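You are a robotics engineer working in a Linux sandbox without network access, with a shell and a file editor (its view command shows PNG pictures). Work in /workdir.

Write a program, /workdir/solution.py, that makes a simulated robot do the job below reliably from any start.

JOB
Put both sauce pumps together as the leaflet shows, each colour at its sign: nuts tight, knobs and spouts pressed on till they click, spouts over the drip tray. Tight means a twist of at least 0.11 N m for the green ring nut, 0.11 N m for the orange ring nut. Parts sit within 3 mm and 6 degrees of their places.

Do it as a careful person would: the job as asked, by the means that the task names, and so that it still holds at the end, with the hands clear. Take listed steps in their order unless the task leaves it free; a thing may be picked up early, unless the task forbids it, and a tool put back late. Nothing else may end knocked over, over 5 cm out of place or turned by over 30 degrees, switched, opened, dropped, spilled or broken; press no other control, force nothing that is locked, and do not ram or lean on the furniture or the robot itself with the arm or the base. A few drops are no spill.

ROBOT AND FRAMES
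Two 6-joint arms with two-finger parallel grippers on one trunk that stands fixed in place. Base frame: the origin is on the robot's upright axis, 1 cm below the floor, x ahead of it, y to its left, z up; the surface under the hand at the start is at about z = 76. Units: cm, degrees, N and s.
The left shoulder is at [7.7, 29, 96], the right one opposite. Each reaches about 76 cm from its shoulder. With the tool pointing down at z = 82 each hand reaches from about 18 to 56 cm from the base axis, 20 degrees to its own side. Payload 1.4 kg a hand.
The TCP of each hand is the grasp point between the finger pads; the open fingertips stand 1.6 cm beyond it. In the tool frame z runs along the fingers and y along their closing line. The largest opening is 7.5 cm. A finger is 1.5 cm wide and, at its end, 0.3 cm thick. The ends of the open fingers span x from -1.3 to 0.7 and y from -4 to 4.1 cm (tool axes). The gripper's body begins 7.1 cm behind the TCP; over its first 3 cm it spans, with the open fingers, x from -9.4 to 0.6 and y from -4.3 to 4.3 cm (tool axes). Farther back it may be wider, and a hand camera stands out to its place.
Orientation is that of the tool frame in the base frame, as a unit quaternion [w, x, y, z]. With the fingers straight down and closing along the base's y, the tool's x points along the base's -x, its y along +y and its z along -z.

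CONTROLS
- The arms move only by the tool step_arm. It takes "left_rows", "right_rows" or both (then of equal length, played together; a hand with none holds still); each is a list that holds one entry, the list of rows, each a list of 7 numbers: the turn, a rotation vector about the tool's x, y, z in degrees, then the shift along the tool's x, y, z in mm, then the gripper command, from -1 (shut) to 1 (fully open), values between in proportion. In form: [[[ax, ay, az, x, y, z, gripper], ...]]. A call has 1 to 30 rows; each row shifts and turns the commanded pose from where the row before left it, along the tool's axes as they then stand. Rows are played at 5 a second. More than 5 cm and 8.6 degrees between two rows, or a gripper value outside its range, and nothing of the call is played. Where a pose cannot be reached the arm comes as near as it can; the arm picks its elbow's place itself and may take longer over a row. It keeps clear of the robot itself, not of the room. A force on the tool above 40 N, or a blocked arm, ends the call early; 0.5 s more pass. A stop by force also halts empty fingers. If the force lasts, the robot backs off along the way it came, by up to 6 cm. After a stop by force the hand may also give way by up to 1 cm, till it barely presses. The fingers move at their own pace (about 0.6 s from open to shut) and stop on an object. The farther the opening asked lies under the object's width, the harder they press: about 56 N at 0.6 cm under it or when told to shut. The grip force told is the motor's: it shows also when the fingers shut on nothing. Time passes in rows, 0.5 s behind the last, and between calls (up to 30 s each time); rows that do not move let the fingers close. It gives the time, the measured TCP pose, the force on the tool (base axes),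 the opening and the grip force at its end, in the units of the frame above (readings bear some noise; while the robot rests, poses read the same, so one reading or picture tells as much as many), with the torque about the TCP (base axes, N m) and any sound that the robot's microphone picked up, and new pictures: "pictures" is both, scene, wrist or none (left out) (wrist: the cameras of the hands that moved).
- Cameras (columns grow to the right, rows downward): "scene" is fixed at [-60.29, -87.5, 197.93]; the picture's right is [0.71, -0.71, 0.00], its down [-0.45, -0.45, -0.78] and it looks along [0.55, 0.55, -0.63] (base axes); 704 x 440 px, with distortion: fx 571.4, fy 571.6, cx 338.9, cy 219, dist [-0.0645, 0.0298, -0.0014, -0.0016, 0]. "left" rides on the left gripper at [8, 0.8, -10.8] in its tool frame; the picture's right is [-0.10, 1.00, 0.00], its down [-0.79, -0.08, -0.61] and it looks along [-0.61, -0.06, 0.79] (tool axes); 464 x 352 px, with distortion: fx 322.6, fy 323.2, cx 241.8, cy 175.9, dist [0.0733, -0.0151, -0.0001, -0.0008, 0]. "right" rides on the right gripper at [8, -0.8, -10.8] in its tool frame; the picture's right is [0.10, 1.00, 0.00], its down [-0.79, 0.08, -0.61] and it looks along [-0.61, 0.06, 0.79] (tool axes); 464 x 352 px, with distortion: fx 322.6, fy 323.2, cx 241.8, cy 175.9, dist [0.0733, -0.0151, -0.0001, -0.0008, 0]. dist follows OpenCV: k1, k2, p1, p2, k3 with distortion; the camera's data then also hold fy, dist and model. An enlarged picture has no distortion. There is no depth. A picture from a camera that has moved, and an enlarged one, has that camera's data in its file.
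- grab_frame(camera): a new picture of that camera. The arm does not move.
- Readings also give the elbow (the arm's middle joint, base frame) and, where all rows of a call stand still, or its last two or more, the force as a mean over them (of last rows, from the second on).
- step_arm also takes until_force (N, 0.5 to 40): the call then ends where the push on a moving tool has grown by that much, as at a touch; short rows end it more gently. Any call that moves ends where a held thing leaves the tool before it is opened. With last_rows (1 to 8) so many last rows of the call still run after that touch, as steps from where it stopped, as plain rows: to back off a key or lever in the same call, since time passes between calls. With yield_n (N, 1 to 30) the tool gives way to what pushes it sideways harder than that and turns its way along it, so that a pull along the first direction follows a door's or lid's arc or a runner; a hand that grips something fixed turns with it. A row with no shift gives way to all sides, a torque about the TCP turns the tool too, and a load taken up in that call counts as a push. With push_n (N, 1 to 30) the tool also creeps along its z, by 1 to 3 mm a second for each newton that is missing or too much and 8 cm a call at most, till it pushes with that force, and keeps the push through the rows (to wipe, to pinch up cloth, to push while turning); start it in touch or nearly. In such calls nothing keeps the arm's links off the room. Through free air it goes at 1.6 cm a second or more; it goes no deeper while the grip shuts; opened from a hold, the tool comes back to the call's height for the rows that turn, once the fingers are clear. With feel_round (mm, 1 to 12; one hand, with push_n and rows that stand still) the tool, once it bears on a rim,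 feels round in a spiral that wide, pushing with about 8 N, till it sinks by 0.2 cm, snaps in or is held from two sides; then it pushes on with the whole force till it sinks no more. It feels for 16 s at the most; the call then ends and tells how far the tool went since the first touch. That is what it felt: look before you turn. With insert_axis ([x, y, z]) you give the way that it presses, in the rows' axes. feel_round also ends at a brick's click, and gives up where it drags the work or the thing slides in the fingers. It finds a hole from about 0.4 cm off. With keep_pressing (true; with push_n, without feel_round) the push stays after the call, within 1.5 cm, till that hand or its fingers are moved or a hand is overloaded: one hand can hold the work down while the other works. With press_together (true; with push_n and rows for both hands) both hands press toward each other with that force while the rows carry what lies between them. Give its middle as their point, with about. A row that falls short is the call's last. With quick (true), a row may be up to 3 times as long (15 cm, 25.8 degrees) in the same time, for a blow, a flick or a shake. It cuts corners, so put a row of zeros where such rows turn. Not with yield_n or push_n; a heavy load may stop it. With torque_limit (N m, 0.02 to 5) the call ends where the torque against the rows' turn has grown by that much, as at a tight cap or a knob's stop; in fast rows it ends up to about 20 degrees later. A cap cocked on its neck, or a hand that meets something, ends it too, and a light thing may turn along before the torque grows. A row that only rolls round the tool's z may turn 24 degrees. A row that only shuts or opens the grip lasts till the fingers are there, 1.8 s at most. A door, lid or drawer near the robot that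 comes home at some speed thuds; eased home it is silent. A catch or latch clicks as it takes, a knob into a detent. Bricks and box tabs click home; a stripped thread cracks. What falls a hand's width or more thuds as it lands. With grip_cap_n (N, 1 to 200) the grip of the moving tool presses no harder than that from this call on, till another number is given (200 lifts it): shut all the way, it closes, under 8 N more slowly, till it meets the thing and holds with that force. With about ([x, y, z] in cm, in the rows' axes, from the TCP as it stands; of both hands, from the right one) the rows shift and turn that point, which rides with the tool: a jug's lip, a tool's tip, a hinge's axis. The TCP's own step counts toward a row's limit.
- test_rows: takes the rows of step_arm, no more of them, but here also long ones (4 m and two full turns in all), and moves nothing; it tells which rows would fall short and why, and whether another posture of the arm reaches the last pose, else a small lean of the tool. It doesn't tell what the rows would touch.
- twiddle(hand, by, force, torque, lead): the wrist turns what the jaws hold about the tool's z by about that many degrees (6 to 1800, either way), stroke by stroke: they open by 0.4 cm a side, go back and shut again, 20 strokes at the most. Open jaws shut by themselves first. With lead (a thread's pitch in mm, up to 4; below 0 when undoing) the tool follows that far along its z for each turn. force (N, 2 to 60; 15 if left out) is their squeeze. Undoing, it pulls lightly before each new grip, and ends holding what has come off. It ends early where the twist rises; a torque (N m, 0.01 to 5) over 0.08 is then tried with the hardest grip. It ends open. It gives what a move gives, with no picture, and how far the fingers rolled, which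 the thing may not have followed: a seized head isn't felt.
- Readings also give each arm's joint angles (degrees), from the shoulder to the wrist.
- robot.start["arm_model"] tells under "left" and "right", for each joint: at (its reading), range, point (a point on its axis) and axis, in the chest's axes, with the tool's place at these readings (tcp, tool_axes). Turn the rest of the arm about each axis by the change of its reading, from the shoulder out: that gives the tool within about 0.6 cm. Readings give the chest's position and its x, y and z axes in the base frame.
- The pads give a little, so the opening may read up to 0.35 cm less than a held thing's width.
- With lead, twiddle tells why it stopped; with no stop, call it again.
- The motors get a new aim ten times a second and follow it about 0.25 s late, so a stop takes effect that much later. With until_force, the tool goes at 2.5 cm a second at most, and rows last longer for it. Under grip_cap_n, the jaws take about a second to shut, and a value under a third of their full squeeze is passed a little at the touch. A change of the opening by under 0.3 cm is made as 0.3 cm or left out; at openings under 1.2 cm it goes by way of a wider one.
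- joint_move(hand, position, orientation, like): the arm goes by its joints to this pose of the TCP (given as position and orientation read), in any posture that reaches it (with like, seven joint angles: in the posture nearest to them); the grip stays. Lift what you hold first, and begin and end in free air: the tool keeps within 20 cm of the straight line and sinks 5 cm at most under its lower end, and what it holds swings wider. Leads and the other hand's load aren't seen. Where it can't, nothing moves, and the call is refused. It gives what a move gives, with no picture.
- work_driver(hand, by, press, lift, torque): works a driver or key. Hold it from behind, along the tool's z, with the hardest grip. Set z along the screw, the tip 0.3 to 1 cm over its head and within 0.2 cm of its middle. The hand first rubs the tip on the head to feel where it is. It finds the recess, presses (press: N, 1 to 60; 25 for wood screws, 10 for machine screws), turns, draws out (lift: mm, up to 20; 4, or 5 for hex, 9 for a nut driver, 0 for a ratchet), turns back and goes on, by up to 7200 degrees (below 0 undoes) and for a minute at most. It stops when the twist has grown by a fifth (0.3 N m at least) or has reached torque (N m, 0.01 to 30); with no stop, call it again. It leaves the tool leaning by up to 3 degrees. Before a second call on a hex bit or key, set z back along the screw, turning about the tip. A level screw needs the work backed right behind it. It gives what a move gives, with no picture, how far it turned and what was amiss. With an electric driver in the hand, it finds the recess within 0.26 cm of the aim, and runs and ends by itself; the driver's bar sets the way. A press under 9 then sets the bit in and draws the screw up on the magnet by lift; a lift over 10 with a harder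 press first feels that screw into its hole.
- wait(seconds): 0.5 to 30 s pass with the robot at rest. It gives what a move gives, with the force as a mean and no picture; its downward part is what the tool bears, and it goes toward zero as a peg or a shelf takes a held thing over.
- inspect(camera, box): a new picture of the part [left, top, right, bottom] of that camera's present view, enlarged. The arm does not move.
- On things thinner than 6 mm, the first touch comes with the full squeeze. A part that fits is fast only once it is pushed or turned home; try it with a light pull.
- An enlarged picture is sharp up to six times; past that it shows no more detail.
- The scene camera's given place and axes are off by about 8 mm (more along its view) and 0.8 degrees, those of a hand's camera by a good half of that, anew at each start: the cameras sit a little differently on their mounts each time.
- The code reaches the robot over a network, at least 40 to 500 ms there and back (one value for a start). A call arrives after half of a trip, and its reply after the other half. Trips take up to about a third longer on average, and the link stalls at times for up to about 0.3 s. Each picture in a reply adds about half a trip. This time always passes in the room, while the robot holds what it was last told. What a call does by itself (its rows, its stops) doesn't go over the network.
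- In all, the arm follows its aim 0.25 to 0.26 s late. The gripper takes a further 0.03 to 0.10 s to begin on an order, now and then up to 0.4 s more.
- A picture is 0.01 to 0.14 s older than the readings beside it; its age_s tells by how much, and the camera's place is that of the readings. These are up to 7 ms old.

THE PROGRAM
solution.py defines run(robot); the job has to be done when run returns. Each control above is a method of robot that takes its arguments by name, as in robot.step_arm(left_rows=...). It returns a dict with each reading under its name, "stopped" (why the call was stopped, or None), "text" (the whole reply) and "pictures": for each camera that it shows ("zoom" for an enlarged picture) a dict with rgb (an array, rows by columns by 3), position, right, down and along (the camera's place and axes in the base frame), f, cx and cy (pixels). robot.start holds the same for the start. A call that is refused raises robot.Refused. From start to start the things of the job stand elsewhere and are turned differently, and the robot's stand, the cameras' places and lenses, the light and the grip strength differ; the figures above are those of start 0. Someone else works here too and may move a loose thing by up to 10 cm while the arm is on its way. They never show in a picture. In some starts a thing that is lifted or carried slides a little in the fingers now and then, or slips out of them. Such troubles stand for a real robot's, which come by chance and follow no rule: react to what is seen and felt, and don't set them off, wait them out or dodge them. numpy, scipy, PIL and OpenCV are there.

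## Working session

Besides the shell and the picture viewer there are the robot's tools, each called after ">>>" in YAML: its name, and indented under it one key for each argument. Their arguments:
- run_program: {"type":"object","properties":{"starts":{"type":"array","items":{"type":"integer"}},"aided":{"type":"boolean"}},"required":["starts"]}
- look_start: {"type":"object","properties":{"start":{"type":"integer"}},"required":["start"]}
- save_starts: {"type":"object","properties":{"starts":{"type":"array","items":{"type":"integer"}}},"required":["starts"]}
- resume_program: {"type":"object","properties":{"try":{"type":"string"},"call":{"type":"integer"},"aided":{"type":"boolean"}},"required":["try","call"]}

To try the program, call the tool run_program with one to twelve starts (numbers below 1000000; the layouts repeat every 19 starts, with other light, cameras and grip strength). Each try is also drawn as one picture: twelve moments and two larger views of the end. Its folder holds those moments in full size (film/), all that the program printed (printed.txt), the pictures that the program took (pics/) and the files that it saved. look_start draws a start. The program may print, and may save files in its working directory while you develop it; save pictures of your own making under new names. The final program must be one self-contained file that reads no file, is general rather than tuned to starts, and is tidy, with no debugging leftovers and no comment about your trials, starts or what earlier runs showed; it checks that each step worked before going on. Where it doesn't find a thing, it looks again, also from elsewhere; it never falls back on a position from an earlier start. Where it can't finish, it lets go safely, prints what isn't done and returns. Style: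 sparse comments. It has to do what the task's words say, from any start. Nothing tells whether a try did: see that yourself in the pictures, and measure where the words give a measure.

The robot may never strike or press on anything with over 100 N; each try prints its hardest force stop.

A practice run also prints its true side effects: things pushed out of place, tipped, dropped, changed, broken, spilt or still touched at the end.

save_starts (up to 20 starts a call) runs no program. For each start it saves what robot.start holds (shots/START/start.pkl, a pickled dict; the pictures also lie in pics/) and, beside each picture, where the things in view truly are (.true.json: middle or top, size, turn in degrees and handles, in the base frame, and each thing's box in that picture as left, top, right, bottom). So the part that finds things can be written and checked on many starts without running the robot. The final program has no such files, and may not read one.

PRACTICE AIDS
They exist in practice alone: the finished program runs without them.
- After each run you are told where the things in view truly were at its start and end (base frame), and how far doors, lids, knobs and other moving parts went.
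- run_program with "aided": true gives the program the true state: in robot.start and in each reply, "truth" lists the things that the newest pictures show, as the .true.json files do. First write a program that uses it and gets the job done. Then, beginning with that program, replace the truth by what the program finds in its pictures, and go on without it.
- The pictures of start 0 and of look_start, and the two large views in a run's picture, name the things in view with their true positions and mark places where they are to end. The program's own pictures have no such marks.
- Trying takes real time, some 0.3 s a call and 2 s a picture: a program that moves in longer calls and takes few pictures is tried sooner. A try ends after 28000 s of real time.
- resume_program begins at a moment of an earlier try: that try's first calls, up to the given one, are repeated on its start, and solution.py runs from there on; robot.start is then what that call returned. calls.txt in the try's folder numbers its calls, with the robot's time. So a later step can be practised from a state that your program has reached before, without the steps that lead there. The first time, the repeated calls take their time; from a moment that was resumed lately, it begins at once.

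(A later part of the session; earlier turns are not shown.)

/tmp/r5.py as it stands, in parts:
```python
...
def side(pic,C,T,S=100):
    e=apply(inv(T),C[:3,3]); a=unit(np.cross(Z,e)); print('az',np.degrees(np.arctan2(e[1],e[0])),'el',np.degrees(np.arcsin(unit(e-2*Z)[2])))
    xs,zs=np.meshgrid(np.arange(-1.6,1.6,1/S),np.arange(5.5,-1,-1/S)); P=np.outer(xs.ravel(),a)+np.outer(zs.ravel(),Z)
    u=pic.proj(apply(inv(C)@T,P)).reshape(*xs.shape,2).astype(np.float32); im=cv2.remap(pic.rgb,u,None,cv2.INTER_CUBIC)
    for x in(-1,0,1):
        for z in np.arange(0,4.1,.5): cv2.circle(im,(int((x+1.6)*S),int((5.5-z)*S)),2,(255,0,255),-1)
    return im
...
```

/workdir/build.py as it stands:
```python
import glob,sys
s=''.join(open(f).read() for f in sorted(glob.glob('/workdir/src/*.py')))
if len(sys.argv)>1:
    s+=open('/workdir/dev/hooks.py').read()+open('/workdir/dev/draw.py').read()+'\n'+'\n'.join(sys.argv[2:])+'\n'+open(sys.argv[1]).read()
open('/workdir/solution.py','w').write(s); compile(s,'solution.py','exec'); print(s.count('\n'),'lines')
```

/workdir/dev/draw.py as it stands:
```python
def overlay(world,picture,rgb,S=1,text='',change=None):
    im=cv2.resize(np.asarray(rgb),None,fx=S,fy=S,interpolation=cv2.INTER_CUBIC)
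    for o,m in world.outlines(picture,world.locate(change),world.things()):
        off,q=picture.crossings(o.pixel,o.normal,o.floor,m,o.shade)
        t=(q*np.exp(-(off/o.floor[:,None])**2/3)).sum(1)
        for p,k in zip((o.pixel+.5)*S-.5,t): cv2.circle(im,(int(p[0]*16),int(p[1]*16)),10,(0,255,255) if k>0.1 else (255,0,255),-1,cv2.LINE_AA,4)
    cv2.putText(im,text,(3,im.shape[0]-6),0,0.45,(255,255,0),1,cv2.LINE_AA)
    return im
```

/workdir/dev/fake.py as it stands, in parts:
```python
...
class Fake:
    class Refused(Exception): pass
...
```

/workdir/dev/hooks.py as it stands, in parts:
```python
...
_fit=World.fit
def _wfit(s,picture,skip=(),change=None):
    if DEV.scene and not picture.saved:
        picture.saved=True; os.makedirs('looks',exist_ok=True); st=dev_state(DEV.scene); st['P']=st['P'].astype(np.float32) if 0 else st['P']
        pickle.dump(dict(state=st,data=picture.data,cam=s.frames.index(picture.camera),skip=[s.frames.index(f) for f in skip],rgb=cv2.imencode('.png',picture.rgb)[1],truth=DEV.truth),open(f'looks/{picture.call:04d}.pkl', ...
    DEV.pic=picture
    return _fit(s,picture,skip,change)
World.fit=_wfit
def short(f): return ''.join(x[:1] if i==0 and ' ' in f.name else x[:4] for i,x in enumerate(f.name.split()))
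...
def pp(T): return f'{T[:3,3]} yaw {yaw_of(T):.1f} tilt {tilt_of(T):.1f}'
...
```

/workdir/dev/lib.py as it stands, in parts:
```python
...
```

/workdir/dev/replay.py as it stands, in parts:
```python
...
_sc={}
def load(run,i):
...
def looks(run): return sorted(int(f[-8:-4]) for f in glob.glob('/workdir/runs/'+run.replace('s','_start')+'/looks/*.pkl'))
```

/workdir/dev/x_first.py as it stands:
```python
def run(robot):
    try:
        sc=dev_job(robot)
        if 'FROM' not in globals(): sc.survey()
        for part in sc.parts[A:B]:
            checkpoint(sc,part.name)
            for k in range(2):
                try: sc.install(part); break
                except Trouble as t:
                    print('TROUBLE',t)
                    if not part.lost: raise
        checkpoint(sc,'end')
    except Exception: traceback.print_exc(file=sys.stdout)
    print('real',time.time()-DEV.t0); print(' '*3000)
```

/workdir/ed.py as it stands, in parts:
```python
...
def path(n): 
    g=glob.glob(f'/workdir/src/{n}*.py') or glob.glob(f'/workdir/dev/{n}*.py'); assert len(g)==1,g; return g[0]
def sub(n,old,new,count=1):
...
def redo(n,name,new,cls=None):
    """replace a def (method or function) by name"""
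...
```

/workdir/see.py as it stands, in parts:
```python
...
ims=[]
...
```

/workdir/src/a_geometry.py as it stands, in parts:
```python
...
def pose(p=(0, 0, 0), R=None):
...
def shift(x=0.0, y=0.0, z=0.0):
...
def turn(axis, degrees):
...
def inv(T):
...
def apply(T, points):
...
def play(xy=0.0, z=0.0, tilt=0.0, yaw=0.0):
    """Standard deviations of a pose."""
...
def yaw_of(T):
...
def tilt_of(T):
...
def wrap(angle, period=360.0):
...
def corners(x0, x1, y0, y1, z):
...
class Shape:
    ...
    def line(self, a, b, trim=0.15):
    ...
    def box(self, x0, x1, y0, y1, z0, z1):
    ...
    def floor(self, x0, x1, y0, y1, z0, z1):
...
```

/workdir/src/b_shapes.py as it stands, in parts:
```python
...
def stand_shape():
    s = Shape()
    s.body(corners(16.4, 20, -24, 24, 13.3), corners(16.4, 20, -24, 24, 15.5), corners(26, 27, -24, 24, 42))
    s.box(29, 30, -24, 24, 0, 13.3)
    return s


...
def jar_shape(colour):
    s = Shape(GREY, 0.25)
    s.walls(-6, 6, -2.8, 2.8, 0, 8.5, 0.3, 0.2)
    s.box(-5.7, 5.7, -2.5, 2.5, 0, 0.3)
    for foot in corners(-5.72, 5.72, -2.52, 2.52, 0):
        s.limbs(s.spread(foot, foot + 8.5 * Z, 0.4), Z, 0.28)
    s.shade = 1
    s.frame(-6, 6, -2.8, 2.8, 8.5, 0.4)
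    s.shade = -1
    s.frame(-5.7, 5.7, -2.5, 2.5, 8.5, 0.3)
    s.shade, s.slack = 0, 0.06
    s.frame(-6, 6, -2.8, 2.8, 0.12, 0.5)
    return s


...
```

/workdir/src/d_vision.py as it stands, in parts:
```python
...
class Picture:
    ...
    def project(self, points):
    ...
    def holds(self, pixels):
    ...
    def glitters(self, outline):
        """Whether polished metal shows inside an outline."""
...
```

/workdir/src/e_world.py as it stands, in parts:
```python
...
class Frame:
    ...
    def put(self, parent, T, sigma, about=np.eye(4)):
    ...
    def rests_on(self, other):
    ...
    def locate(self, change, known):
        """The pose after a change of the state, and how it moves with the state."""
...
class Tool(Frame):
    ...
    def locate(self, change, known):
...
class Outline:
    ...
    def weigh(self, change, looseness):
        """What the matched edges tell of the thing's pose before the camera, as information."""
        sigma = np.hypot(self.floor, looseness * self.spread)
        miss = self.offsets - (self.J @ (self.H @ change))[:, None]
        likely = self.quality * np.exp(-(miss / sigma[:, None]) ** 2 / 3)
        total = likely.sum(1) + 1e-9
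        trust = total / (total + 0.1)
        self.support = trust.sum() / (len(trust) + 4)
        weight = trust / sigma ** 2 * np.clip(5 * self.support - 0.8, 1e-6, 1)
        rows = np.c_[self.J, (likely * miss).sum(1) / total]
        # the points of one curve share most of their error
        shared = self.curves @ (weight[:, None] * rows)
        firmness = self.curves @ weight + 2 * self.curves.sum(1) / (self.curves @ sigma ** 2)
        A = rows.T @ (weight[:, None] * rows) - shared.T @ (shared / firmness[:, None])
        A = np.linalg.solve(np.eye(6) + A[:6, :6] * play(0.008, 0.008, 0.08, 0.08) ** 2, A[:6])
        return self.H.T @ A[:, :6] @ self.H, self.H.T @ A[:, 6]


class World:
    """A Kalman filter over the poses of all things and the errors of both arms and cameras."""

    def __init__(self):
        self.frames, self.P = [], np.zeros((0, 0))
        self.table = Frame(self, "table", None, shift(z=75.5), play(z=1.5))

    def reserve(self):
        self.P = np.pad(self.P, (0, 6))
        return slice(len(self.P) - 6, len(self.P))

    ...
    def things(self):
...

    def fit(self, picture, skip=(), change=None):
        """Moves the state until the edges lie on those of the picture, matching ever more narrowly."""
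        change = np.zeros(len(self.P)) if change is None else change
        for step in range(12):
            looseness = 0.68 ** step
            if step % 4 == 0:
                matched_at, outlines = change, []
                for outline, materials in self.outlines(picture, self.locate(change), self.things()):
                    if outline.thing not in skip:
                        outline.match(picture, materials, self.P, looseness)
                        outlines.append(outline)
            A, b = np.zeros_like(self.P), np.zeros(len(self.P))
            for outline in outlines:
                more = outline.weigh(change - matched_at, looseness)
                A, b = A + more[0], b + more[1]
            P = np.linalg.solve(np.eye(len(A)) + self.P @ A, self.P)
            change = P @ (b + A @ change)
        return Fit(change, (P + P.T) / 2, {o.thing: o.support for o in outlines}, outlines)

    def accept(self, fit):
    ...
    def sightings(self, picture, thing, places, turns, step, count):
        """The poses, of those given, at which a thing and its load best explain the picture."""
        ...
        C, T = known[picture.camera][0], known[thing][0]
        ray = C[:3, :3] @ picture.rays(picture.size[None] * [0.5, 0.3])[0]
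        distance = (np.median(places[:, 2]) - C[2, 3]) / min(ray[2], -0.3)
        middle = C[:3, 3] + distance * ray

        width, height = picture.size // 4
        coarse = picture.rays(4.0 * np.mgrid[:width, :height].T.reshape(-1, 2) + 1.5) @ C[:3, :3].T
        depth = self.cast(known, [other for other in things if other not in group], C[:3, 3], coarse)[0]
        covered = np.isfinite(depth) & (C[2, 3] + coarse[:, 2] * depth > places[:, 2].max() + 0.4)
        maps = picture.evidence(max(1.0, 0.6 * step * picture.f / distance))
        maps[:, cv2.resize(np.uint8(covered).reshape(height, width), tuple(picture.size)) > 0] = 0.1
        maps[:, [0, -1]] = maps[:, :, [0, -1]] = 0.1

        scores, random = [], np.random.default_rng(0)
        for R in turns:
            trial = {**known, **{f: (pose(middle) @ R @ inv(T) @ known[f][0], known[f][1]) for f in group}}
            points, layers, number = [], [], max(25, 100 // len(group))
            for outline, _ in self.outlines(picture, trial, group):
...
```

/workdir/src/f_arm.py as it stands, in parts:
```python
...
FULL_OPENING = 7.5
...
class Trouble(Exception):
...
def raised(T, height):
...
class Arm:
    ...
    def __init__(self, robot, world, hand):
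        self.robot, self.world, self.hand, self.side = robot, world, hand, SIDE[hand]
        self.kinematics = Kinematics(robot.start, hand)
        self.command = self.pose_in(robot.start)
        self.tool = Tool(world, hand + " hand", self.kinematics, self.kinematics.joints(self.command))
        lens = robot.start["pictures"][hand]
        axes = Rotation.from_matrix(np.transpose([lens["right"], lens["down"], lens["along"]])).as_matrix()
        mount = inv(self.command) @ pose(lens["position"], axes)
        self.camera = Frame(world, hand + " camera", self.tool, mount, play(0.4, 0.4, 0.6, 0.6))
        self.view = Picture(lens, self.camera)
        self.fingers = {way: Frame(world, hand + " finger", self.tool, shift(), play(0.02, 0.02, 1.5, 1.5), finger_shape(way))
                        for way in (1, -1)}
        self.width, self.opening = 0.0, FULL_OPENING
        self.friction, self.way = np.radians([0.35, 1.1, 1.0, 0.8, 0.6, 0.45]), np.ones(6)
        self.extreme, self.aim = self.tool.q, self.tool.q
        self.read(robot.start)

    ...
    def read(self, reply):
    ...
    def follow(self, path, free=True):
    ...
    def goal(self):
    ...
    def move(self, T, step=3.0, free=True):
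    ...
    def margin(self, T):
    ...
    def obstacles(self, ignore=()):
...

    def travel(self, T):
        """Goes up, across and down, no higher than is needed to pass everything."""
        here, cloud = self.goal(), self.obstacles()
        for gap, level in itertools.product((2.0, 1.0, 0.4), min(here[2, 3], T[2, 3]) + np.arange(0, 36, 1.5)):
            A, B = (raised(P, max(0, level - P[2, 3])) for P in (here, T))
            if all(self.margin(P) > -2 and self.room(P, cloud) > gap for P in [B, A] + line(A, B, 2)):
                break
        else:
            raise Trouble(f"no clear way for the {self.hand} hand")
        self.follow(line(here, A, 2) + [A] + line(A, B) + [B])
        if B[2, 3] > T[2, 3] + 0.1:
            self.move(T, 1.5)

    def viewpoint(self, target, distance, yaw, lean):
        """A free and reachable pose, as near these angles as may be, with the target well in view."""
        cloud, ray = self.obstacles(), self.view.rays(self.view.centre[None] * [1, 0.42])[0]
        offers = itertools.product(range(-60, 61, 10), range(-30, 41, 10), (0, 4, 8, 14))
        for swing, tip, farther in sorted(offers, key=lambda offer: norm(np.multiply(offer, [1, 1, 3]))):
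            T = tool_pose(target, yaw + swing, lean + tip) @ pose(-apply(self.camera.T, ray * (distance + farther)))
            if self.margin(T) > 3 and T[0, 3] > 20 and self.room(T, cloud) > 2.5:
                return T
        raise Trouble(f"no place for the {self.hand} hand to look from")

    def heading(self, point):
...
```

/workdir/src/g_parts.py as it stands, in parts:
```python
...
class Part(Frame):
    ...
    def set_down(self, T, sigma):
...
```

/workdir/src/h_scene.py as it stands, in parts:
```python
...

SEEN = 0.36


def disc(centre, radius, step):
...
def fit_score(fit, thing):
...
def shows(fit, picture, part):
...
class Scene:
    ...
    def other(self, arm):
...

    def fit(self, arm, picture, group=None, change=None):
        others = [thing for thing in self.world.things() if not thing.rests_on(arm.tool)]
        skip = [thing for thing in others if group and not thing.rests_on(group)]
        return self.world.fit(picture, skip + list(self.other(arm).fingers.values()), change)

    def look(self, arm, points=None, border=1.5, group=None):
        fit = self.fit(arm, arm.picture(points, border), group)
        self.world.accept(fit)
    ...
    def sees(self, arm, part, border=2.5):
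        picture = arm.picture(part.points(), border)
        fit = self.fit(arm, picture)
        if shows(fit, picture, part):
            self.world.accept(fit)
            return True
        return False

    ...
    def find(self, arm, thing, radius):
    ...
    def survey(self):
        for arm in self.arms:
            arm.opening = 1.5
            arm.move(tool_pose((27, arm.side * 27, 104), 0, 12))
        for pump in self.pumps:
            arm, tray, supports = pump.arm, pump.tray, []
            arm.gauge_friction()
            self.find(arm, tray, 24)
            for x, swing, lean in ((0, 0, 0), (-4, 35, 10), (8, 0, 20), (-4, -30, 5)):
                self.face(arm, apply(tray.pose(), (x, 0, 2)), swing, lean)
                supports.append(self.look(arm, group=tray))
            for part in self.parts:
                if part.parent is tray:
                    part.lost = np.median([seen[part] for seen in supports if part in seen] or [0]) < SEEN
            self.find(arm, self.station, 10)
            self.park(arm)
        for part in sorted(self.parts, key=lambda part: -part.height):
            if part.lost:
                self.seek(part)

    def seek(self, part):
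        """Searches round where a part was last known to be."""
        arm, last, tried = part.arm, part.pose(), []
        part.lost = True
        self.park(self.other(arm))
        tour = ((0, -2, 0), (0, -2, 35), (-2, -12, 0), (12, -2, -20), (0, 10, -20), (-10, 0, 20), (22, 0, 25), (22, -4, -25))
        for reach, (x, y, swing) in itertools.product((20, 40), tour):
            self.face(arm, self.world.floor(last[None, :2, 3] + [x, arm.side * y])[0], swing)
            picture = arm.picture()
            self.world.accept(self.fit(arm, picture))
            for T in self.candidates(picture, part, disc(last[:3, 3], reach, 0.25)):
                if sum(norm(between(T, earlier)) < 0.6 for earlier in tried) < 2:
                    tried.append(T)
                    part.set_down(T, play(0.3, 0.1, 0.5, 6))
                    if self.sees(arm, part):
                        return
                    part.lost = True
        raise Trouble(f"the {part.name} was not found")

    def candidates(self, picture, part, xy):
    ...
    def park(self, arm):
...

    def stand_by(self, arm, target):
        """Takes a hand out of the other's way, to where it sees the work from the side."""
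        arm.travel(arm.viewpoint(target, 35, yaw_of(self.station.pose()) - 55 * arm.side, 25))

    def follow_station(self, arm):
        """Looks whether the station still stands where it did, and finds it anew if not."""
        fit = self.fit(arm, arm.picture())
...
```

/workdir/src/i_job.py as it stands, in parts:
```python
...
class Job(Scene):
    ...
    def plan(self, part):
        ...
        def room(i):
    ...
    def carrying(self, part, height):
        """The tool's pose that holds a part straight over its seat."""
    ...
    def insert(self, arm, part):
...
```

View /tmp/m.png

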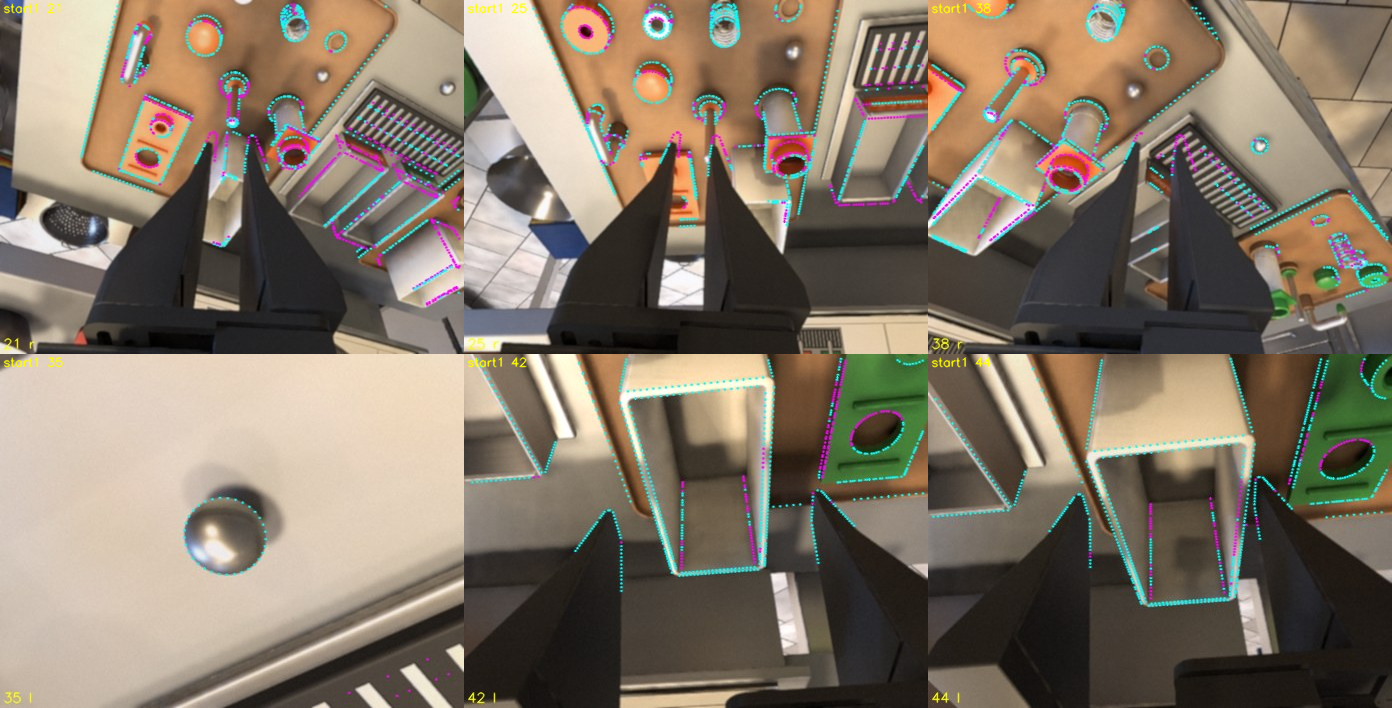

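```bash
cd /workdir && cat > /tmp/e.py <<'E'
import sys; sys.path.insert(0,'/workdir')
from ed import *
sub('e_w','''        covered = np.isfinite(depth) & (C[2, 3] + coarse[:, 2] * depth > places[:, 2].max() + 0.4)
''','''        hits = C[:3, 3] + coarse * np.minimum(depth, 999)[:, None]
        covered = np.isfinite(depth) & (hits[:, 2] > self.floor(hits[:, :2])[:, 2] + 0.4)
''')
sub('e_w','def fit(self, picture, skip=(), change=None):','def fit(self, picture, skip=(), change=None, width=1.0):')
sub('e_w','looseness = 0.68 ** step','looseness = width * 0.68 ** step')
sub('hooks','def _wfit(s,picture,skip=(),change=None):','def _wfit(s,picture,skip=(),change=None,width=1.0):')
sub('hooks','return _fit(s,picture,skip,change)','return _fit(s,picture,skip,change,width)')
sub('f_arm','''    def viewpoint(self, target, distance, yaw, lean):''','''    def viewpoint(self, target, distance, yaw, lean, row=0.42):''')
sub('f_arm','* [1, 0.42])[0]','* [1, row])[0]')
sub('f_arm','''        self.width, self.opening = 0.0, FULL_OPENING
''','''        self.width, self.opening, self.sighted = 0.0, FULL_OPENING, False
''')
redo('h_s','fit','''
    def fit(self, arm, picture, group=None, change=None):
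        others = [thing for thing in self.world.things() if not thing.rests_on(arm.tool)]
        skip = [thing for thing in others if group and not thing.rests_on(group)]
        skip += [finger for hand in self.arms if hand is not arm or not arm.sighted for finger in hand.fingers.values()]
        return self.world.fit(picture, skip, change)
''')
redo('h_s','face','''
    def face(self, arm, target, swing=0, lean=5, distance=32, row=0.42):
        arm.travel(arm.viewpoint(target, distance, arm.heading(target) + arm.side * swing, lean, row))

    def sight_fingers(self, arm, tray):
        """Finds how the camera sits on its hand, from the fingertips seen against the tray."""
        skip = [thing for thing in self.world.things() if thing.parent is not arm.tool]
        for x, swing in ((-6, 0), (-8, 25), (-3, -25)):
            self.face(arm, apply(tray.pose(), (x, 0, 0)), swing, 0, 30, 0.85)
            picture, changes = arm.picture(), np.zeros((25, len(self.world.P)))
            changes[:, arm.camera.at][:, :2] = list(itertools.product(np.linspace(-0.8, 0.8, 5), repeat=2))
            fit = max((self.world.fit(picture, skip, change, 0.3) for change in changes), key=lambda f: fit_score(f, arm.tool))
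            if fit_score(fit, arm.tool) > 0.4:
                self.world.accept(fit)
                arm.sighted = True
                return
        raise Trouble(f"the {arm.hand} camera does not show its fingertips")
''')
sub('h_s','''            self.find(arm, tray, 24)
''','''            self.find(arm, tray, 24)
            arm.opening = 5.0
            self.sight_fingers(arm, tray)
            arm.opening = FULL_OPENING
''')
redo('h_s','stand_by','''
    def stand_by(self, arm, target):
        """Takes a hand out of the other's way, to where it sees the work from the side."""
        arm.opening = FULL_OPENING
        arm.travel(arm.viewpoint(target, 37, yaw_of(self.station.pose()) - 65 * arm.side, 25, 0.9))
''')
E
python3 /tmp/e.py; cat > /tmp/a.py <<'E'
exec(open('/workdir/dev/replay.py').read())
sc,pic=load('008s1',44); arm=sc.arms[0]; part=sc.parts[0]
pl=sc.plan(part); part.put(arm.tool,inv(pl.pick)@part.pose(),play())
T=sc.carrying(part,6); cloud=arm.obstacles()
print(arm.margin(T),arm.room(T,cloud),[arm.room(raised(pl.pick,z),cloud).round(1) for z in (2,4,6,8,12)])
for th in sc.world.things():
    if not th.rests_on(arm.tool):
        c=apply(th.pose(),th.shape.cloud); r=[arm.room(P,c) for P in (T,raised(pl.pick,6),raised(pl.pick,10))]
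        if min(r)<2: print(th.name,np.array(r))
print(pp(sc.stand.pose()),pp(sc.station.pose()))
h=sc.arms[1]
for z in (4.6,10,18):
    V=h.viewpoint(apply(sc.station.pose(),(5.6,4.8,z)),37,yaw_of(sc.station.pose())+65,25,.9); print(V[:3,3],180-tilt_of(V),wrap(yaw_of(V)+180))
E
python3 /tmp/a.py
```

```text
28.91786579111499 -3.017207435115602 [np.float64(1.8), np.float64(1.3), np.float64(1.3), np.float64(1.3), np.float64(1.3)]
right hand [-2.58  3.    3.  ]
right finger [-3.02  3.    3.  ]
right finger [-1.09  3.    3.  ]
leaflet stand [3.   1.32 1.33]
[45.21  4.28 74.87] yaw -5.5 tilt 0.0 [45.52  2.36 74.87] yaw -4.9 tilt 0.0
[ 43.38 -11.23  91.47] 25.0 60.1014571714835
[ 43.38 -11.23  96.87] 25.0 60.1014571714835
[ 43.38 -11.23 104.87] 25.0 60.1014571714835
```

```bash
cd /workdir && python3 build.py dev/x_first.py 'A,B=0,12'
```

```text
1471 lines
```

>>> run_program:
  starts: [1]
  aided: true

```text
start 1: the program ran to its end; ended at 153 s after 87 calls; force stops 0; side effects: pumps jar andalouse is still touched; picture: runs/009_start1/film.png
truly, at the start (base frame, cm): sauce station middle [45.5, 3.3, 77.1], turned -94.0 degrees; sauce jar middle [55.2, 20.5, 79.5], turned -92.0 degrees; green jar lid middle [55.6, 31.0, 76.7], turned -92.0 degrees; green pump barrel middle [43.1, 19.0, 80.1], turned -92.0 degrees; valve ball middle [32.3, 3.0, 75.6], turned -157.0 degrees; pump spring middle [34.3, 24.4, 77.3], turned -92.0 degrees; green piston middle [43.4, 25.8, 79.5], turned -92.0 degrees; portion collar middle [34.6, 29.9, 76.1], turned -92.0 degrees; sauce jar middle [53.8, -14.9, 79.5], turned -94.0 degrees; orange jar lid middle [53.2, -25.4, 76.7], turned -94.0 degrees; orange pump barrel middle [42.0, -12.2, 80.1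], turned -94.0 degrees; valve ball middle [36.6, -10.7, 76.1], turned -99.0 degrees; pump spring middle [32.7, -16.6, 77.3], turned -94.0 degrees; orange piston middle [41.6, -19.0, 79.5], turned -94.0 degrees; portion collar middle [32.3, -22.1, 76.1], turned -94.0 degrees; green ring nut middle [34.8, 35.9, 76.1], turned -92.0 degrees
truly, at the end (base frame, cm): sauce station middle [45.5, 3.3, 77.1], turned -94.0 degrees; sauce jar middle [49.2, 7.9, 79.8], turned -94.0 degrees; green jar lid middle [55.6, 31.0, 76.7], turned -92.0 degrees; green pump barrel middle [43.1, 19.0, 80.1], turned -92.0 degrees; valve ball middle [32.3, 3.0, 75.6], turned -157.0 degrees; pump spring middle [34.3, 24.4, 77.3], turned -92.0 degrees; green piston middle [43.4, 25.8, 79.5], turned -92.0 degrees; portion collar middle [34.6, 29.9, 76.1], turned -92.0 degrees; sauce jar middle [51.7, -18.9, 82.1], turned -93.0 degrees; orange jar lid middle [53.2, -25.4, 76.7], turned -94.0 degrees; orange pump barrel middle [42.0, -12.2, 80.1], turned -94.0 degrees; valve ball middle [36.6, -10.7, 76.1], turned -99.0 degrees; pump spring middle [32.7, -16.6, 77.3], turned -94.0 degrees; orange piston middle [41.6, -19.0, 79.5], turned -94.0 degrees; portion collar middle [32.3, -22.1, 76.1], turned -94.0 degrees; green ring nut middle [34.8, 35.9, 76.1], turned -92.0 degrees
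```

```bash
cd /workdir && cat > lg.sh <<'E'
#!/bin/bash
# lg.sh RUN FROMPATTERN [grep -v pattern] [width]
f=runs/${1/s/_start}/printed.txt
sed -n "/$2/,\$p" $f | grep -v '^ *$' | grep -v '^ *[~^]*$' | grep -Ev "${3:-XXXX}" | sed -E 's/ +/ /g' | cut -c1-${4:-170}
E
chmod +x lg.sh; ./lg.sh 009s1 'sees'
```

```text
 sees[39] green ball True [32.45 2.24 74.45] yaw -0.0 tilt 0.0
 travel[40] left to [ 29.62 35.13 103. ] err [-0.06 0.07 -0.02] q [13. -7. 9. 79. -3. 11.]
 travel[41] right to [ 29.76 -12.99 93.82] err [0.14 0. 0.44] q [37. 10. 12. 61. 1. -1.]
 look 42 r x1.0 rfing:57 rfing:73 stat:74 gtray:79 gjar:65 gball:69 gspri:66 gnut:71 gcoll:57 otray:64 ojar:66 olid:44 obarr:56 ospri:85 opist:69 oknob:63
 look 43 r x4.9 otray:53 oball:70
 sees[43] orange ball True [ 36.29 -11.46 74.87] yaw -0.0 tilt 0.0
== green jar @call 43 t=74 real=66
 plan[43] green jar left cost 6 lean 15 yaw -4 spin 0
 travel[44] right to [ 41.13 -11.03 91.54] err [-0.05 -0.05 0.02] q [ 27. 18. 9. 41. 14. -31.]
 travel[45] left to [52.98 19.6 87.82] err [ 0.03 -0.18 0.36] q [-11. 46. -29. 59. 3. -10.]
 look 46 l x1.1 lfing:73 lfing:74 stat:78 gtray:79 gjar:75 glid:64
 sees[46] green jar True [55.75 19.27 74.82] yaw -4.1 tilt 0.1
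 settle[48] err [-0.06 0.13 -0.17] F [ 0.6 -0.4 0.7]
 look 49 l x1.0 lfing:66 lfing:79 stat:82 gtray:77 gjar:76 glid:72
 move[50] left err [ 0.05 -0.02 0.23] F [ 0.6 -0.2 0.6] M [-0.02 0.04 0.04]
 grip[51] left (0, 30.0) width 5.57 F [-1.6 -0.5 0.3] grip 29.2
 move[52] left err [-0.38 0.28 -1.36] F [ 0.2 0. -1.2] M [-0.02 -0.03 0. ]
 travel[53] left to [46.72 6.95 88.53] err [-0.02 -0.28 0.6 ] q [-28. 42. -24. 60. 6. -25.]
 look 54 r x1.0 rfing:67 rfing:80 stat:71 gtray:73 gjar:69 gball:64 gspri:37 gnut:55 otray:55 ojar:58 obarr:76
 look 55 l x1.0 lfing:60 lfing:54 stat:82 gtray:82 gjar:64 gbarr:45 otray:80 ojar:62
 settle[57] err [-0.02 0.06 0.09] F [ 0.3 -0.4 -0.1]
 look 58 l x1.1 lfing:49 stat:82 gtray:83 gjar:61 otray:77 ojar:58
 look 59 r x2.6 rfing:65 stat:77 gjar:76
 sight[59] green jar off [-0.08 -0.13 4.39] yaw -0.2 tilt 0.4 pad [ 0.06 -0.01 1.06]
 settle[61] err [-0. 0.04 -0.01] F [ 0.1 0. -1.5]
 look 62 l x1.1 lfing:60 lfing:45 stat:80 gtray:83 gjar:63 otray:77 ojar:63
 look 63 r x2.7 rfing:62 stat:78 gjar:80
 sight[63] green jar off [-0.03 0.03 4.25] yaw 0.2 tilt 0.2 pad [ 0.06 -0.01 1.06]
 move[64] left err [0.05 0.09 0.11] F [-2. 0.1 0.6] M [-0.01 0.08 -0.02]
 move[65] left err [0.06 0.08 0.14] F [ 0.1 0.4 -0.3] M [0.02 0.04 0.03]
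 grip[66] left (6.8,) width 6.76 F [-0.5 -0.2 0.3] grip 0.1
 move[67] left err [ 0.08 0.29 -0.69] F [-1.6 0.4 -1.4] M [-0.01 -0.04 0. ]
 look 68 l x1.4 lfing:68 lfing:81 stat:80 gtray:82 gjar:68 otray:75
 look 69 r x2.7 rfing:58 stat:78 gtray:66 gjar:74 glid:63
 sight[69] green jar off [ 0.02 0.04 -0.03] yaw -0.2 tilt 0.2
== orange jar @call 69 t=117 real=111
 plan[69] orange jar right cost 12 lean 15 yaw -5 spin 0
 travel[70] left to [42.72 17.12 91.24] err [ 0.04 -0.26 0.33] q [-14. 18. 7. 50. -20. 50.]
 move[72] right err [ 0.17 -0.15 0.01] F [1. 0.7 0. ] M [-0.01 0.04 -0.03]
 travel[72] right to [ 50.74 -15.88 87.87] err [ 0.17 -0.15 0.01] q [ 18. 43. -24. 55. -5. 23.]
 sees[73] orange jar False [ 53.49 -16.14 74.91] yaw -5.4 tilt 0.0
TROUBLE the orange jar has been moved
 travel[74] left to [ 29.55 35.19 103. ] err [-0.04 -0.04 -0.02] q [13. -7. 8. 79. -2. 10.]
 travel[75] right to [ 46.8 -17.18 92.74] err [-0.3 0.04 -0.92] q [ 18. 32. -14. 57. 2. -1.]
 look 76 r x1.0 rfing:77 rfing:79 stat:80 gtray:51 gjar:62 otray:63 olid:65 obarr:73
 look 77 r x1.4 rfing:73 rfing:79 stat:68 otray:79 ojar:48 olid:65 obarr:67
 sees[77] orange jar True [ 54.08 -19.86 74.86] yaw -4.9 tilt 1.6
 plan[77] orange jar right cost 16 lean 20 yaw -5 spin 0
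 travel[78] left to [42.74 17.13 91.25] err [0.02 0.04 0.19] q [-14. 19. 7. 50. -20. 50.]
 move[80] right err [ 0.08 -0.11 0.17] F [-0.9 -0.1 1.6] M [-0.04 0.06 0.02]
 travel[80] right to [ 51.32 -19.78 87.83] err [ 0.08 -0.11 0.17] q [ 14. 36. -12. 44. -6. 18.]
 look 81 r x1.1 rfing:65 rfing:74 otray:83 ojar:46 olid:69
 sees[81] orange jar True [ 53.98 -19.88 74.96] yaw -4.9 tilt 1.4
 settle[83] err [ 0.02 -0.03 -0.04] F [ 0.7 -0.6 1. ]
 look 84 r x1.0 rfing:69 rfing:80 otray:83 ojar:34 olid:47
 move[85] right err [-0.05 -0.11 -0.09] F [ 0.8 -0.7 -0.3] M [ 0.03 -0.01 0.01]
 grip[86] right (0, 30.0) width 5.57 F [0.5 0.6 0.6] grip 29.4
 move[87] right err [-0.35 -0.17 -1.21] F [ 0.2 -0.4 -1.9] M [-0.02 -0.03 0.01]
TROUBLE no clear way for the right hand
Traceback (most recent call last):
 File "solution.py", line 1465, in run
 try: sc.install(part); break
 File "solution.py", line 1368, in install
 self.bring(arm, part)
 File "solution.py", line 1327, in bring
 arm.travel(self.carrying(part, top + 2 - part.seat()[2, 3]))
 File "solution.py", line 1425, in g
 r=f(s,*a,**k); print(f' {name}[{DEV.calls}]',fmt(s,r,*a,**k) if fmt else ''); return r
 File "solution.py", line 973, in travel
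 raise Trouble(f"no clear way for the {self.hand} hand")
<run_path>.Trouble: no clear way for the right hand
real 142.57814407348633
```

```bash
cd /workdir && python3 see.py 3 1 009s1:62,63,73r,76,77,84
```

```text
(no output)
```

View /tmp/m.png

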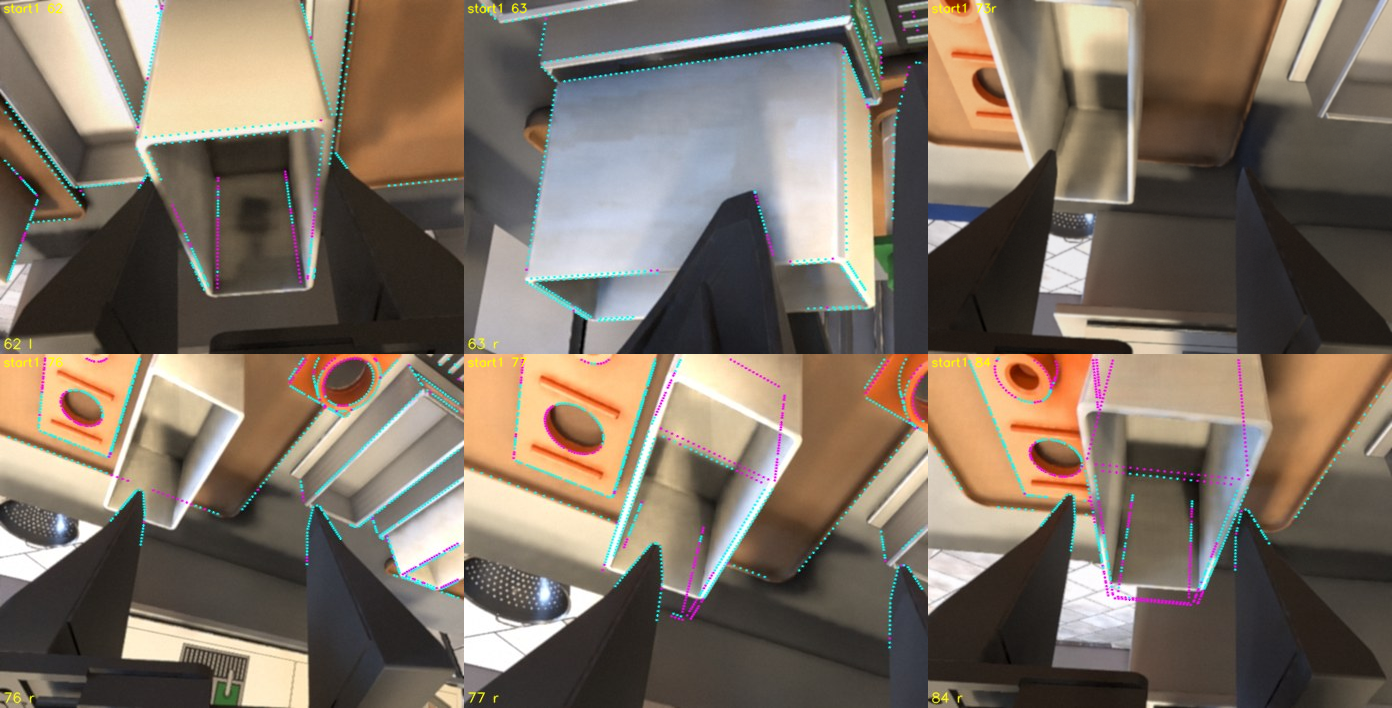

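```bash
cd /workdir && cat > /tmp/e.py <<'E'
import sys; sys.path.insert(0,'/workdir')
from ed import *
sub('e_w','''        trust = total / (total + 0.1)
''','''        trust = self.trust = total / (total + 0.1)
''')
sub('e_w','''

class World:''','''
    def proof(self):
        """The share of the edges that were found, along the direction in which it is least."""
        a = np.arange(8) * np.pi / 8
        facing = (self.normal @ [np.cos(a), np.sin(a)]) ** 4
        return ((self.trust @ facing + 8 * self.support) / (facing.sum(0) + 8)).min()


class World:''')
sub('b_s','s.box(-5.7, 5.7, -2.5, 2.5, 0, 0.3)','s.box(-5.8, 5.8, -2.6, 2.6, 0, 8.3)')
sub('b_s','corners(16.4, 20','corners(16.8, 20',0)
redo('f_arm','travel','''
    def travel(self, T):
        """Goes up, across and down, no higher than is needed; from under the leaflet it draws back first."""
        here, cloud = self.goal(), self.obstacles()
        levels, at_start = min(here[2, 3], T[2, 3]) + np.arange(0, 30, 1.5), self.room(here, cloud)
        for gap, back, level in itertools.product((2.0, 1.0, 0.4, -0.5), (0, 2.5, 6), levels):
            start = shift(-back) @ here
            A, B = (raised(P, max(0, level - P[2, 3])) for P in (start, T))
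            away, across = line(here, start, 2) + line(start, A, 2), [A] + line(A, B, 2.5) + [B]
            demands = [(P, gap) for P in [B] + across] + [(P, min(gap, at_start - 0.3, 0.7)) for P in away]
            if all(self.margin(P) > -2 and self.room(P, cloud) > least for P, least in demands):
                break
        else:
            raise Trouble(f"no clear way for the {self.hand} hand")
        self.follow(away + across)
        if B[2, 3] > T[2, 3] + 0.1:
            self.move(T, 1.5)
''')
E
python3 /tmp/e.py; cat > /tmp/a.py <<'E'
exec(open('/workdir/dev/replay.py').read())
R=collections.defaultdict(list)
for run in ('009s1','007s0','007s2'):
  for i in looks(run):
    sc,pic=load(run,i); f=sc.world.fit(pic,pic.skip)
    for o in f.outlines:
        if len(o.pixel)>25: R[short(o.thing)].append((o.support,o.proof()))
        if run=='009s1' and i>72 and o.thing.name=='orange jar': print(i,o.support,o.proof())
for k,v in R.items(): v=np.array(v); print(k,len(v),np.percentile(v[:,0],[10,50]),np.percentile(v[:,1],[0,10,25,50]))
sc,pic=load('009s1',76); part=sc.parts[1]; sc.world.accept(sc.world.fit(pic,pic.skip))
for T in sc.candidates(pic,part,disc(part.pose()[:3,3],20,.25)):
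    part.set_down(T,play(.3,.1,.5,6)); f=sc.fit(sc.arms[1],pic); print(pp(T),[(o.support,o.proof()) for o in f.outlines if o.thing is part])
E
python3 /tmp/a.py
```

```text
73 0.03883559156207821 0.025525718029711795
77 0.5415961952331623 0.2402771909071601
81 0.5120807879358098 0.1919920797512386
84 0.3403393876877091 0.13588629719724676
gtray 35 [0.65 0.74] [0.07 0.56 0.66 0.7 ]
gjar 30 [0.65 0.74] [0.01 0.55 0.64 0.71]
glid 22 [0.46 0.66] [0.01 0.4  0.52 0.61]
gbarr 22 [0.03 0.62] [0.   0.01 0.02 0.6 ]
gspri 15 [0.34 0.78] [0.05 0.29 0.4  0.76]
gpist 19 [0.37 0.71] [0.07 0.24 0.65 0.69]
gknob 15 [0.03 0.75] [0.   0.02 0.61 0.73]
gspou 13 [0.2  0.62] [0.05 0.13 0.46 0.52]
lfing 56 [0.66 0.75] [0.51 0.63 0.69 0.75]
gnut 7 [0.01 0.77] [0.   0.01 0.39 0.77]
gcoll 6 [0.03 0.7 ] [0.   0.02 0.19 0.67]
stat 32 [0.53 0.73] [0.08 0.46 0.62 0.68]
otray 38 [0.59 0.69] [0.4  0.46 0.57 0.66]
ojar 29 [0.37 0.63] [0.03 0.18 0.49 0.61]
olid 24 [0.35 0.52] [0.01 0.29 0.35 0.46]
obarr 25 [0.06 0.58] [0.01 0.02 0.04 0.47]
ospri 13 [0.71 0.81] [0.57 0.72 0.74 0.82]
opist 21 [0.28 0.67] [0.03 0.15 0.56 0.65]
oknob 13 [0.51 0.71] [0.35 0.49 0.64 0.7 ]
ospou 12 [0.46 0.63] [0.36 0.46 0.48 0.58]
rfing 62 [0.61 0.75] [0.48 0.53 0.66 0.76]
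onut 4 [0.58 0.67] [0.54 0.58 0.63 0.67]
ocoll 8 [0.64 0.73] [0.56 0.6  0.66 0.72]
gball 2 [0.71 0.75] [0.72 0.74 0.76 0.79]
oball 5 [0.55 0.59] [0.52 0.53 0.54 0.55]
[ 59.25 -11.38  74.9 ] yaw 90.0 tilt 0.0 [(np.float64(0.24929584775449842), np.float64(0.18623506157337924))]
[ 58.25 -11.88  74.9 ] yaw 80.0 tilt 0.0 [(np.float64(0.23387587134421828), np.float64(0.21282306925942987))]
[ 60.   -10.13  74.43] yaw 90.0 tilt 0.0 [(np.float64(0.27682334436737077), np.float64(0.18796954060442356))]
```

```bash
cd /workdir && cat > /tmp/e.py <<'E'
import sys; sys.path.insert(0,'/workdir')
from ed import *
redo('h_s','shows','''
def proof(fit, picture, part):
    for outline in fit.outlines:
        if outline.thing is part and (part.kind.name != "ball" or picture.glitters(outline.pixel)):
            return outline.proof()
    return 0.0
''')
sub('h_s','if shows(fit, picture, part):','if proof(fit, picture, part) > SEEN:')
sub('h_s','SEEN = 0.36','SEEN = 0.3')
redo('h_s','candidates','''
    def candidates(self, arm, picture, part, xy):
        """The poses at which a picture may show a lost part, the likeliest first."""
        places, found = self.world.floor(xy), []
        places = places[picture.holds(picture.project(apply(inv(picture.camera.pose()), places + part.height / 2 * Z)))]
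        turns = [turn(Z, angle) for angle in range(0, part.kind.period or 1, 6)]
        part.lost = False
        for _, T in self.world.sightings(picture, part, places, turns, 0.25, 5) if len(places) else ():
            part.set_down(T, JUST_FOUND)
            fit = self.fit(arm, picture)
            found.append((proof(fit, picture, part), part.locate(fit.change, {})[0]))
        part.lost = True
        return [T for score, T in sorted(found, key=lambda entry: -entry[0]) if score > 0.8 * SEEN]
''')
sub('h_s','SEEN = 0.3\n','SEEN = 0.3\nJUST_FOUND = play(0.3, 0.1, 0.3, 4)\n')
sub('h_s','part.set_down(T, play(0.3, 0.1, 0.5, 6))','part.set_down(T, JUST_FOUND)')
sub('h_s','self.candidates(picture,','self.candidates(arm, picture,')
sub('h_s','arm.side * y])[0], swing)','arm.side * y])[0], swing, 5, 36, 0.55)')
sub('h_s','''        part.lost = True
        self.park(self.other(arm))''','''        part.lost, arm.opening = True, FULL_OPENING
        self.park(self.other(arm))''')
E
python3 /tmp/e.py; cat > /tmp/a.py <<'E'
exec(open('/workdir/dev/replay.py').read())
for i,a,p in((76,1,1),(42,1,7),(38,0,6)):
    sc,pic=load('009s1',i); part=sc.parts[p]; sc.world.accept(sc.world.fit(pic,pic.skip)); t=time.time()
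    for T in sc.candidates(sc.arms[a],pic,part,disc(part.pose()[:3,3],20,.25)):
        part.set_down(T,play(.3,.1,.5,6)); f=sc.fit(sc.arms[a],pic); print(i,pp(T),proof(f,pic,part),time.time()-t)
E
python3 /tmp/a.py;  python3 build.py dev/x_first.py 'A,B=1,12' 'FROM="009s1",69'
```

```text
76 [ 51.65 -19.87  74.93] yaw 175.0 tilt 0.0 0.8585820189772135 4.326629161834717
76 [ 57.53 -11.7   74.98] yaw 85.7 tilt 0.2 0.33034128066128093 4.437074899673462
76 [ 54.05 -20.16  74.93] yaw 175.0 tilt 0.6 0.2608661190363445 4.574415445327759
42 [ 35.99 -11.52  74.86] yaw 0.0 tilt 0.0 0.36044243067403986 1.1133289337158203
42 [40.3   1.14 75.88] yaw -0.0 tilt 0.0 0.2775522756322662 1.2740426063537598
42 [40.4   2.31 75.89] yaw 0.0 tilt 0.0 0.2301505309881929 1.4345369338989258
38 [32.42  2.25 74.46] yaw 0.0 tilt 0.0 0.7225104008142095 1.0396173000335693
38 [40.48  4.38 75.93] yaw 0.0 tilt 0.0 0.40940407188504213 1.1879358291625977
38 [41.13 10.87 75.93] yaw -0.0 tilt 0.0 0.3487978926674353 1.3356428146362305
38 [40.91  8.97 75.92] yaw -0.0 tilt 0.0 0.35785631269115464 1.4851603507995605
38 [40.69  6.68 75.93] yaw 0.0 tilt 0.0 0.2711378960833942 1.633786916732788
1488 lines
```

>>> resume_program:
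  try: "009_start1"
  call: 69

```text
start 1: the program ran to its end; ended at 238 s after 68 calls; force stops 0; side effects: pumps jar andalouse is still touched; picture: runs/010_start1/film.png
truly, at the start (base frame, cm): sauce station middle [45.5, 3.3, 77.1], turned -94.0 degrees; sauce jar middle [55.2, 20.5, 79.5], turned -92.0 degrees; green jar lid middle [55.6, 31.0, 76.7], turned -92.0 degrees; green pump barrel middle [43.1, 19.0, 80.1], turned -92.0 degrees; valve ball middle [32.3, 3.0, 75.6], turned -157.0 degrees; pump spring middle [34.3, 24.4, 77.3], turned -92.0 degrees; green piston middle [43.4, 25.8, 79.5], turned -92.0 degrees; portion collar middle [34.6, 29.9, 76.1], turned -92.0 degrees; sauce jar middle [53.8, -14.9, 79.5], turned -94.0 degrees; orange jar lid middle [53.2, -25.4, 76.7], turned -94.0 degrees; orange pump barrel middle [42.0, -12.2, 80.1], turned -94.0 degrees; valve ball middle [36.6, -10.7, 76.1], turned -99.0 degrees; pump spring middle [32.7, -16.6, 77.3], turned -94.0 degrees; orange piston middle [41.6, -19.0, 79.5], turned -94.0 degrees; portion collar middle [32.3, -22.1, 76.1], turned -94.0 degrees; green ring nut middle [34.8, 35.9, 76.1], turned -92.0 degrees
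truly, at the end (base frame, cm): sauce station middle [45.5, 3.3, 77.1], turned -94.0 degrees; sauce jar middle [49.2, 7.9, 79.8], turned -94.0 degrees; green jar lid middle [55.6, 31.0, 76.7], turned -92.0 degrees; green pump barrel middle [43.1, 19.0, 80.1], turned -92.0 degrees; valve ball middle [32.3, 3.0, 75.6], turned -157.0 degrees; pump spring middle [34.3, 24.4, 77.3], turned -92.0 degrees; green piston middle [43.4, 25.8, 79.5], turned -92.0 degrees; portion collar middle [34.6, 29.9, 76.1], turned -92.0 degrees; sauce jar middle [48.6, -1.7, 83.1], turned -93.0 degrees; orange jar lid middle [53.2, -25.4, 76.7], turned -94.0 degrees; orange pump barrel middle [42.0, -12.2, 80.1], turned -94.0 degrees; valve ball middle [36.6, -10.7, 76.1], turned -99.0 degrees; pump spring middle [32.7, -16.6, 77.3], turned -94.0 degrees; orange piston middle [41.6, -19.0, 79.5], turned -94.0 degrees; portion collar middle [32.3, -22.1, 76.1], turned -94.0 degrees; green ring nut middle [34.8, 35.9, 76.1], turned -92.0 degrees
```

```bash
cd /workdir && ./lg.sh 010s1 'TROUBLE' 'look|travel' | head -60
```

```text
TROUBLE the orange jar has been moved
 sees[76] orange jar True [ 51.59 -19.86 75.05] yaw -4.9 tilt 0.2
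 plan[76] orange jar right cost 11 lean 15 yaw -5 spin 0
 sees[79] orange jar True [ 51.57 -19.84 74.97] yaw -4.8 tilt 0.2
 settle[81] err [-0.02 0.05 0.04] F [ 0.3 -0.7 0. ]
 move[83] right err [-0.04 -0.03 -0. ] F [-0.2 -0.2 1. ] M [0. 0. 0.06]
 grip[84] right (0, 30.0) width 5.57 F [-0.7 -1.3 0.3] grip 29.0
 move[85] right err [-0.53 -0.02 -1.21] F [-1.8 -0.6 -1.9] M [-0.01 0.02 0.02]
 move[87] right err [-0. -0.2 -0.99] F [4.2 3.1 0.7] M [-0.02 0.07 0.03]
 settle[95] err [-0.02 -0.05 -0.05] F [ 1.4 0.8 -0.7]
 sight[97] orange jar off [ 0.25 -0.23 4.34] yaw -0.3 tilt 0.2 pad [-0.27 -0.01 0.71]
 settle[100] err [-0.01 -0.04 0.04] F [ 2.3 0.9 -0.4]
 sight[102] orange jar off [-0.04 -0.04 4.26] yaw -0.1 tilt 0.1 pad [-0.27 -0.01 0.71]
 move[103] right err [0.09 0.03 0.62] F [ 0.9 -0.5 0.1] M [-0.02 0.05 0.06]
 sight[105] orange jar off [ 0.1 -0.01 3.4 ] yaw -0.2 tilt 0.3 pad [-0.28 -0.01 0.72]
 settle[106] err [-0.02 0.01 0.18] F [1.2 1.3 0.7]
 sight[108] orange jar off [-0.01 0.05 4.38] yaw 0.1 tilt 0.2 pad [-0.27 -0.01 0.72]
 move[109] right err [0.13 0.09 1.1 ] F [1.1 0.9 8.4] M [ 0.09 -0.12 0.03]
 sight[111] orange jar off [0.15 0.19 3.76] yaw 0.2 tilt 0.7 pad [-0.28 -0. 0.72]
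 settle[113] err [0.04 0.06 0.05] F [0.4 1.5 0. ]
 sight[115] orange jar off [0.05 0.06 4.26] yaw -0.0 tilt 0.2 pad [-0.27 -0. 0.72]
 move[116] right err [-0.06 0.01 0.61] F [-0.2 -1.3 -0.5] M [-0.04 0.04 -0.07]
 sight[118] orange jar off [-0.01 -0.04 3.33] yaw -0.1 tilt 0.2 pad [-0.27 -0.01 0.73]
 settle[120] err [ 0.06 -0.04 -0.06] F [1.1 0.7 0.3]
 sight[122] orange jar off [ 0.01 -0.02 4.12] yaw 0.0 tilt 0.2 pad [-0.27 -0.01 0.73]
 move[123] right err [0.07 0.15 0.89] F [ 0.5 -0.1 -0.3] M [-0.01 0.04 -0.05]
 sight[125] orange jar off [0.09 0.29 3.79] yaw 0.2 tilt 0.9 pad [-0.28 -0. 0.73]
 settle[127] err [-0.08 -0.01 0.02] F [-0.1 0.8 -0.4]
 sight[129] orange jar off [-0.11 0.01 4.25] yaw 0.1 tilt 0.1 pad [-0.28 -0. 0.73]
 settle[132] err [-0.04 0.05 -0.06] F [ 1.9 1.3 -0.2]
 sight[134] orange jar off [-0.07 0.01 4.14] yaw 0.0 tilt 0.2 pad [-0.28 -0. 0.73]
 move[135] right err [0.02 0.01 0.43] F [ 0.5 0.4 -0.6] M [-0.01 0.04 0. ]
 sight[137] orange jar off [-0.01 -0.03 3.3 ] yaw -0.1 tilt 0.2 pad [-0.27 -0. 0.73]
TROUBLE the orange jar does not go in
Traceback (most recent call last):
 File "solution.py", line 1482, in run
 try: sc.install(part); break
 File "solution.py", line 1385, in install
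 self.insert(arm, part)
 File "solution.py", line 1370, in insert
 raise Trouble(f"the {part.name} does not go in")
<run_path>.Trouble: the orange jar does not go in
real 248.72412490844727
```

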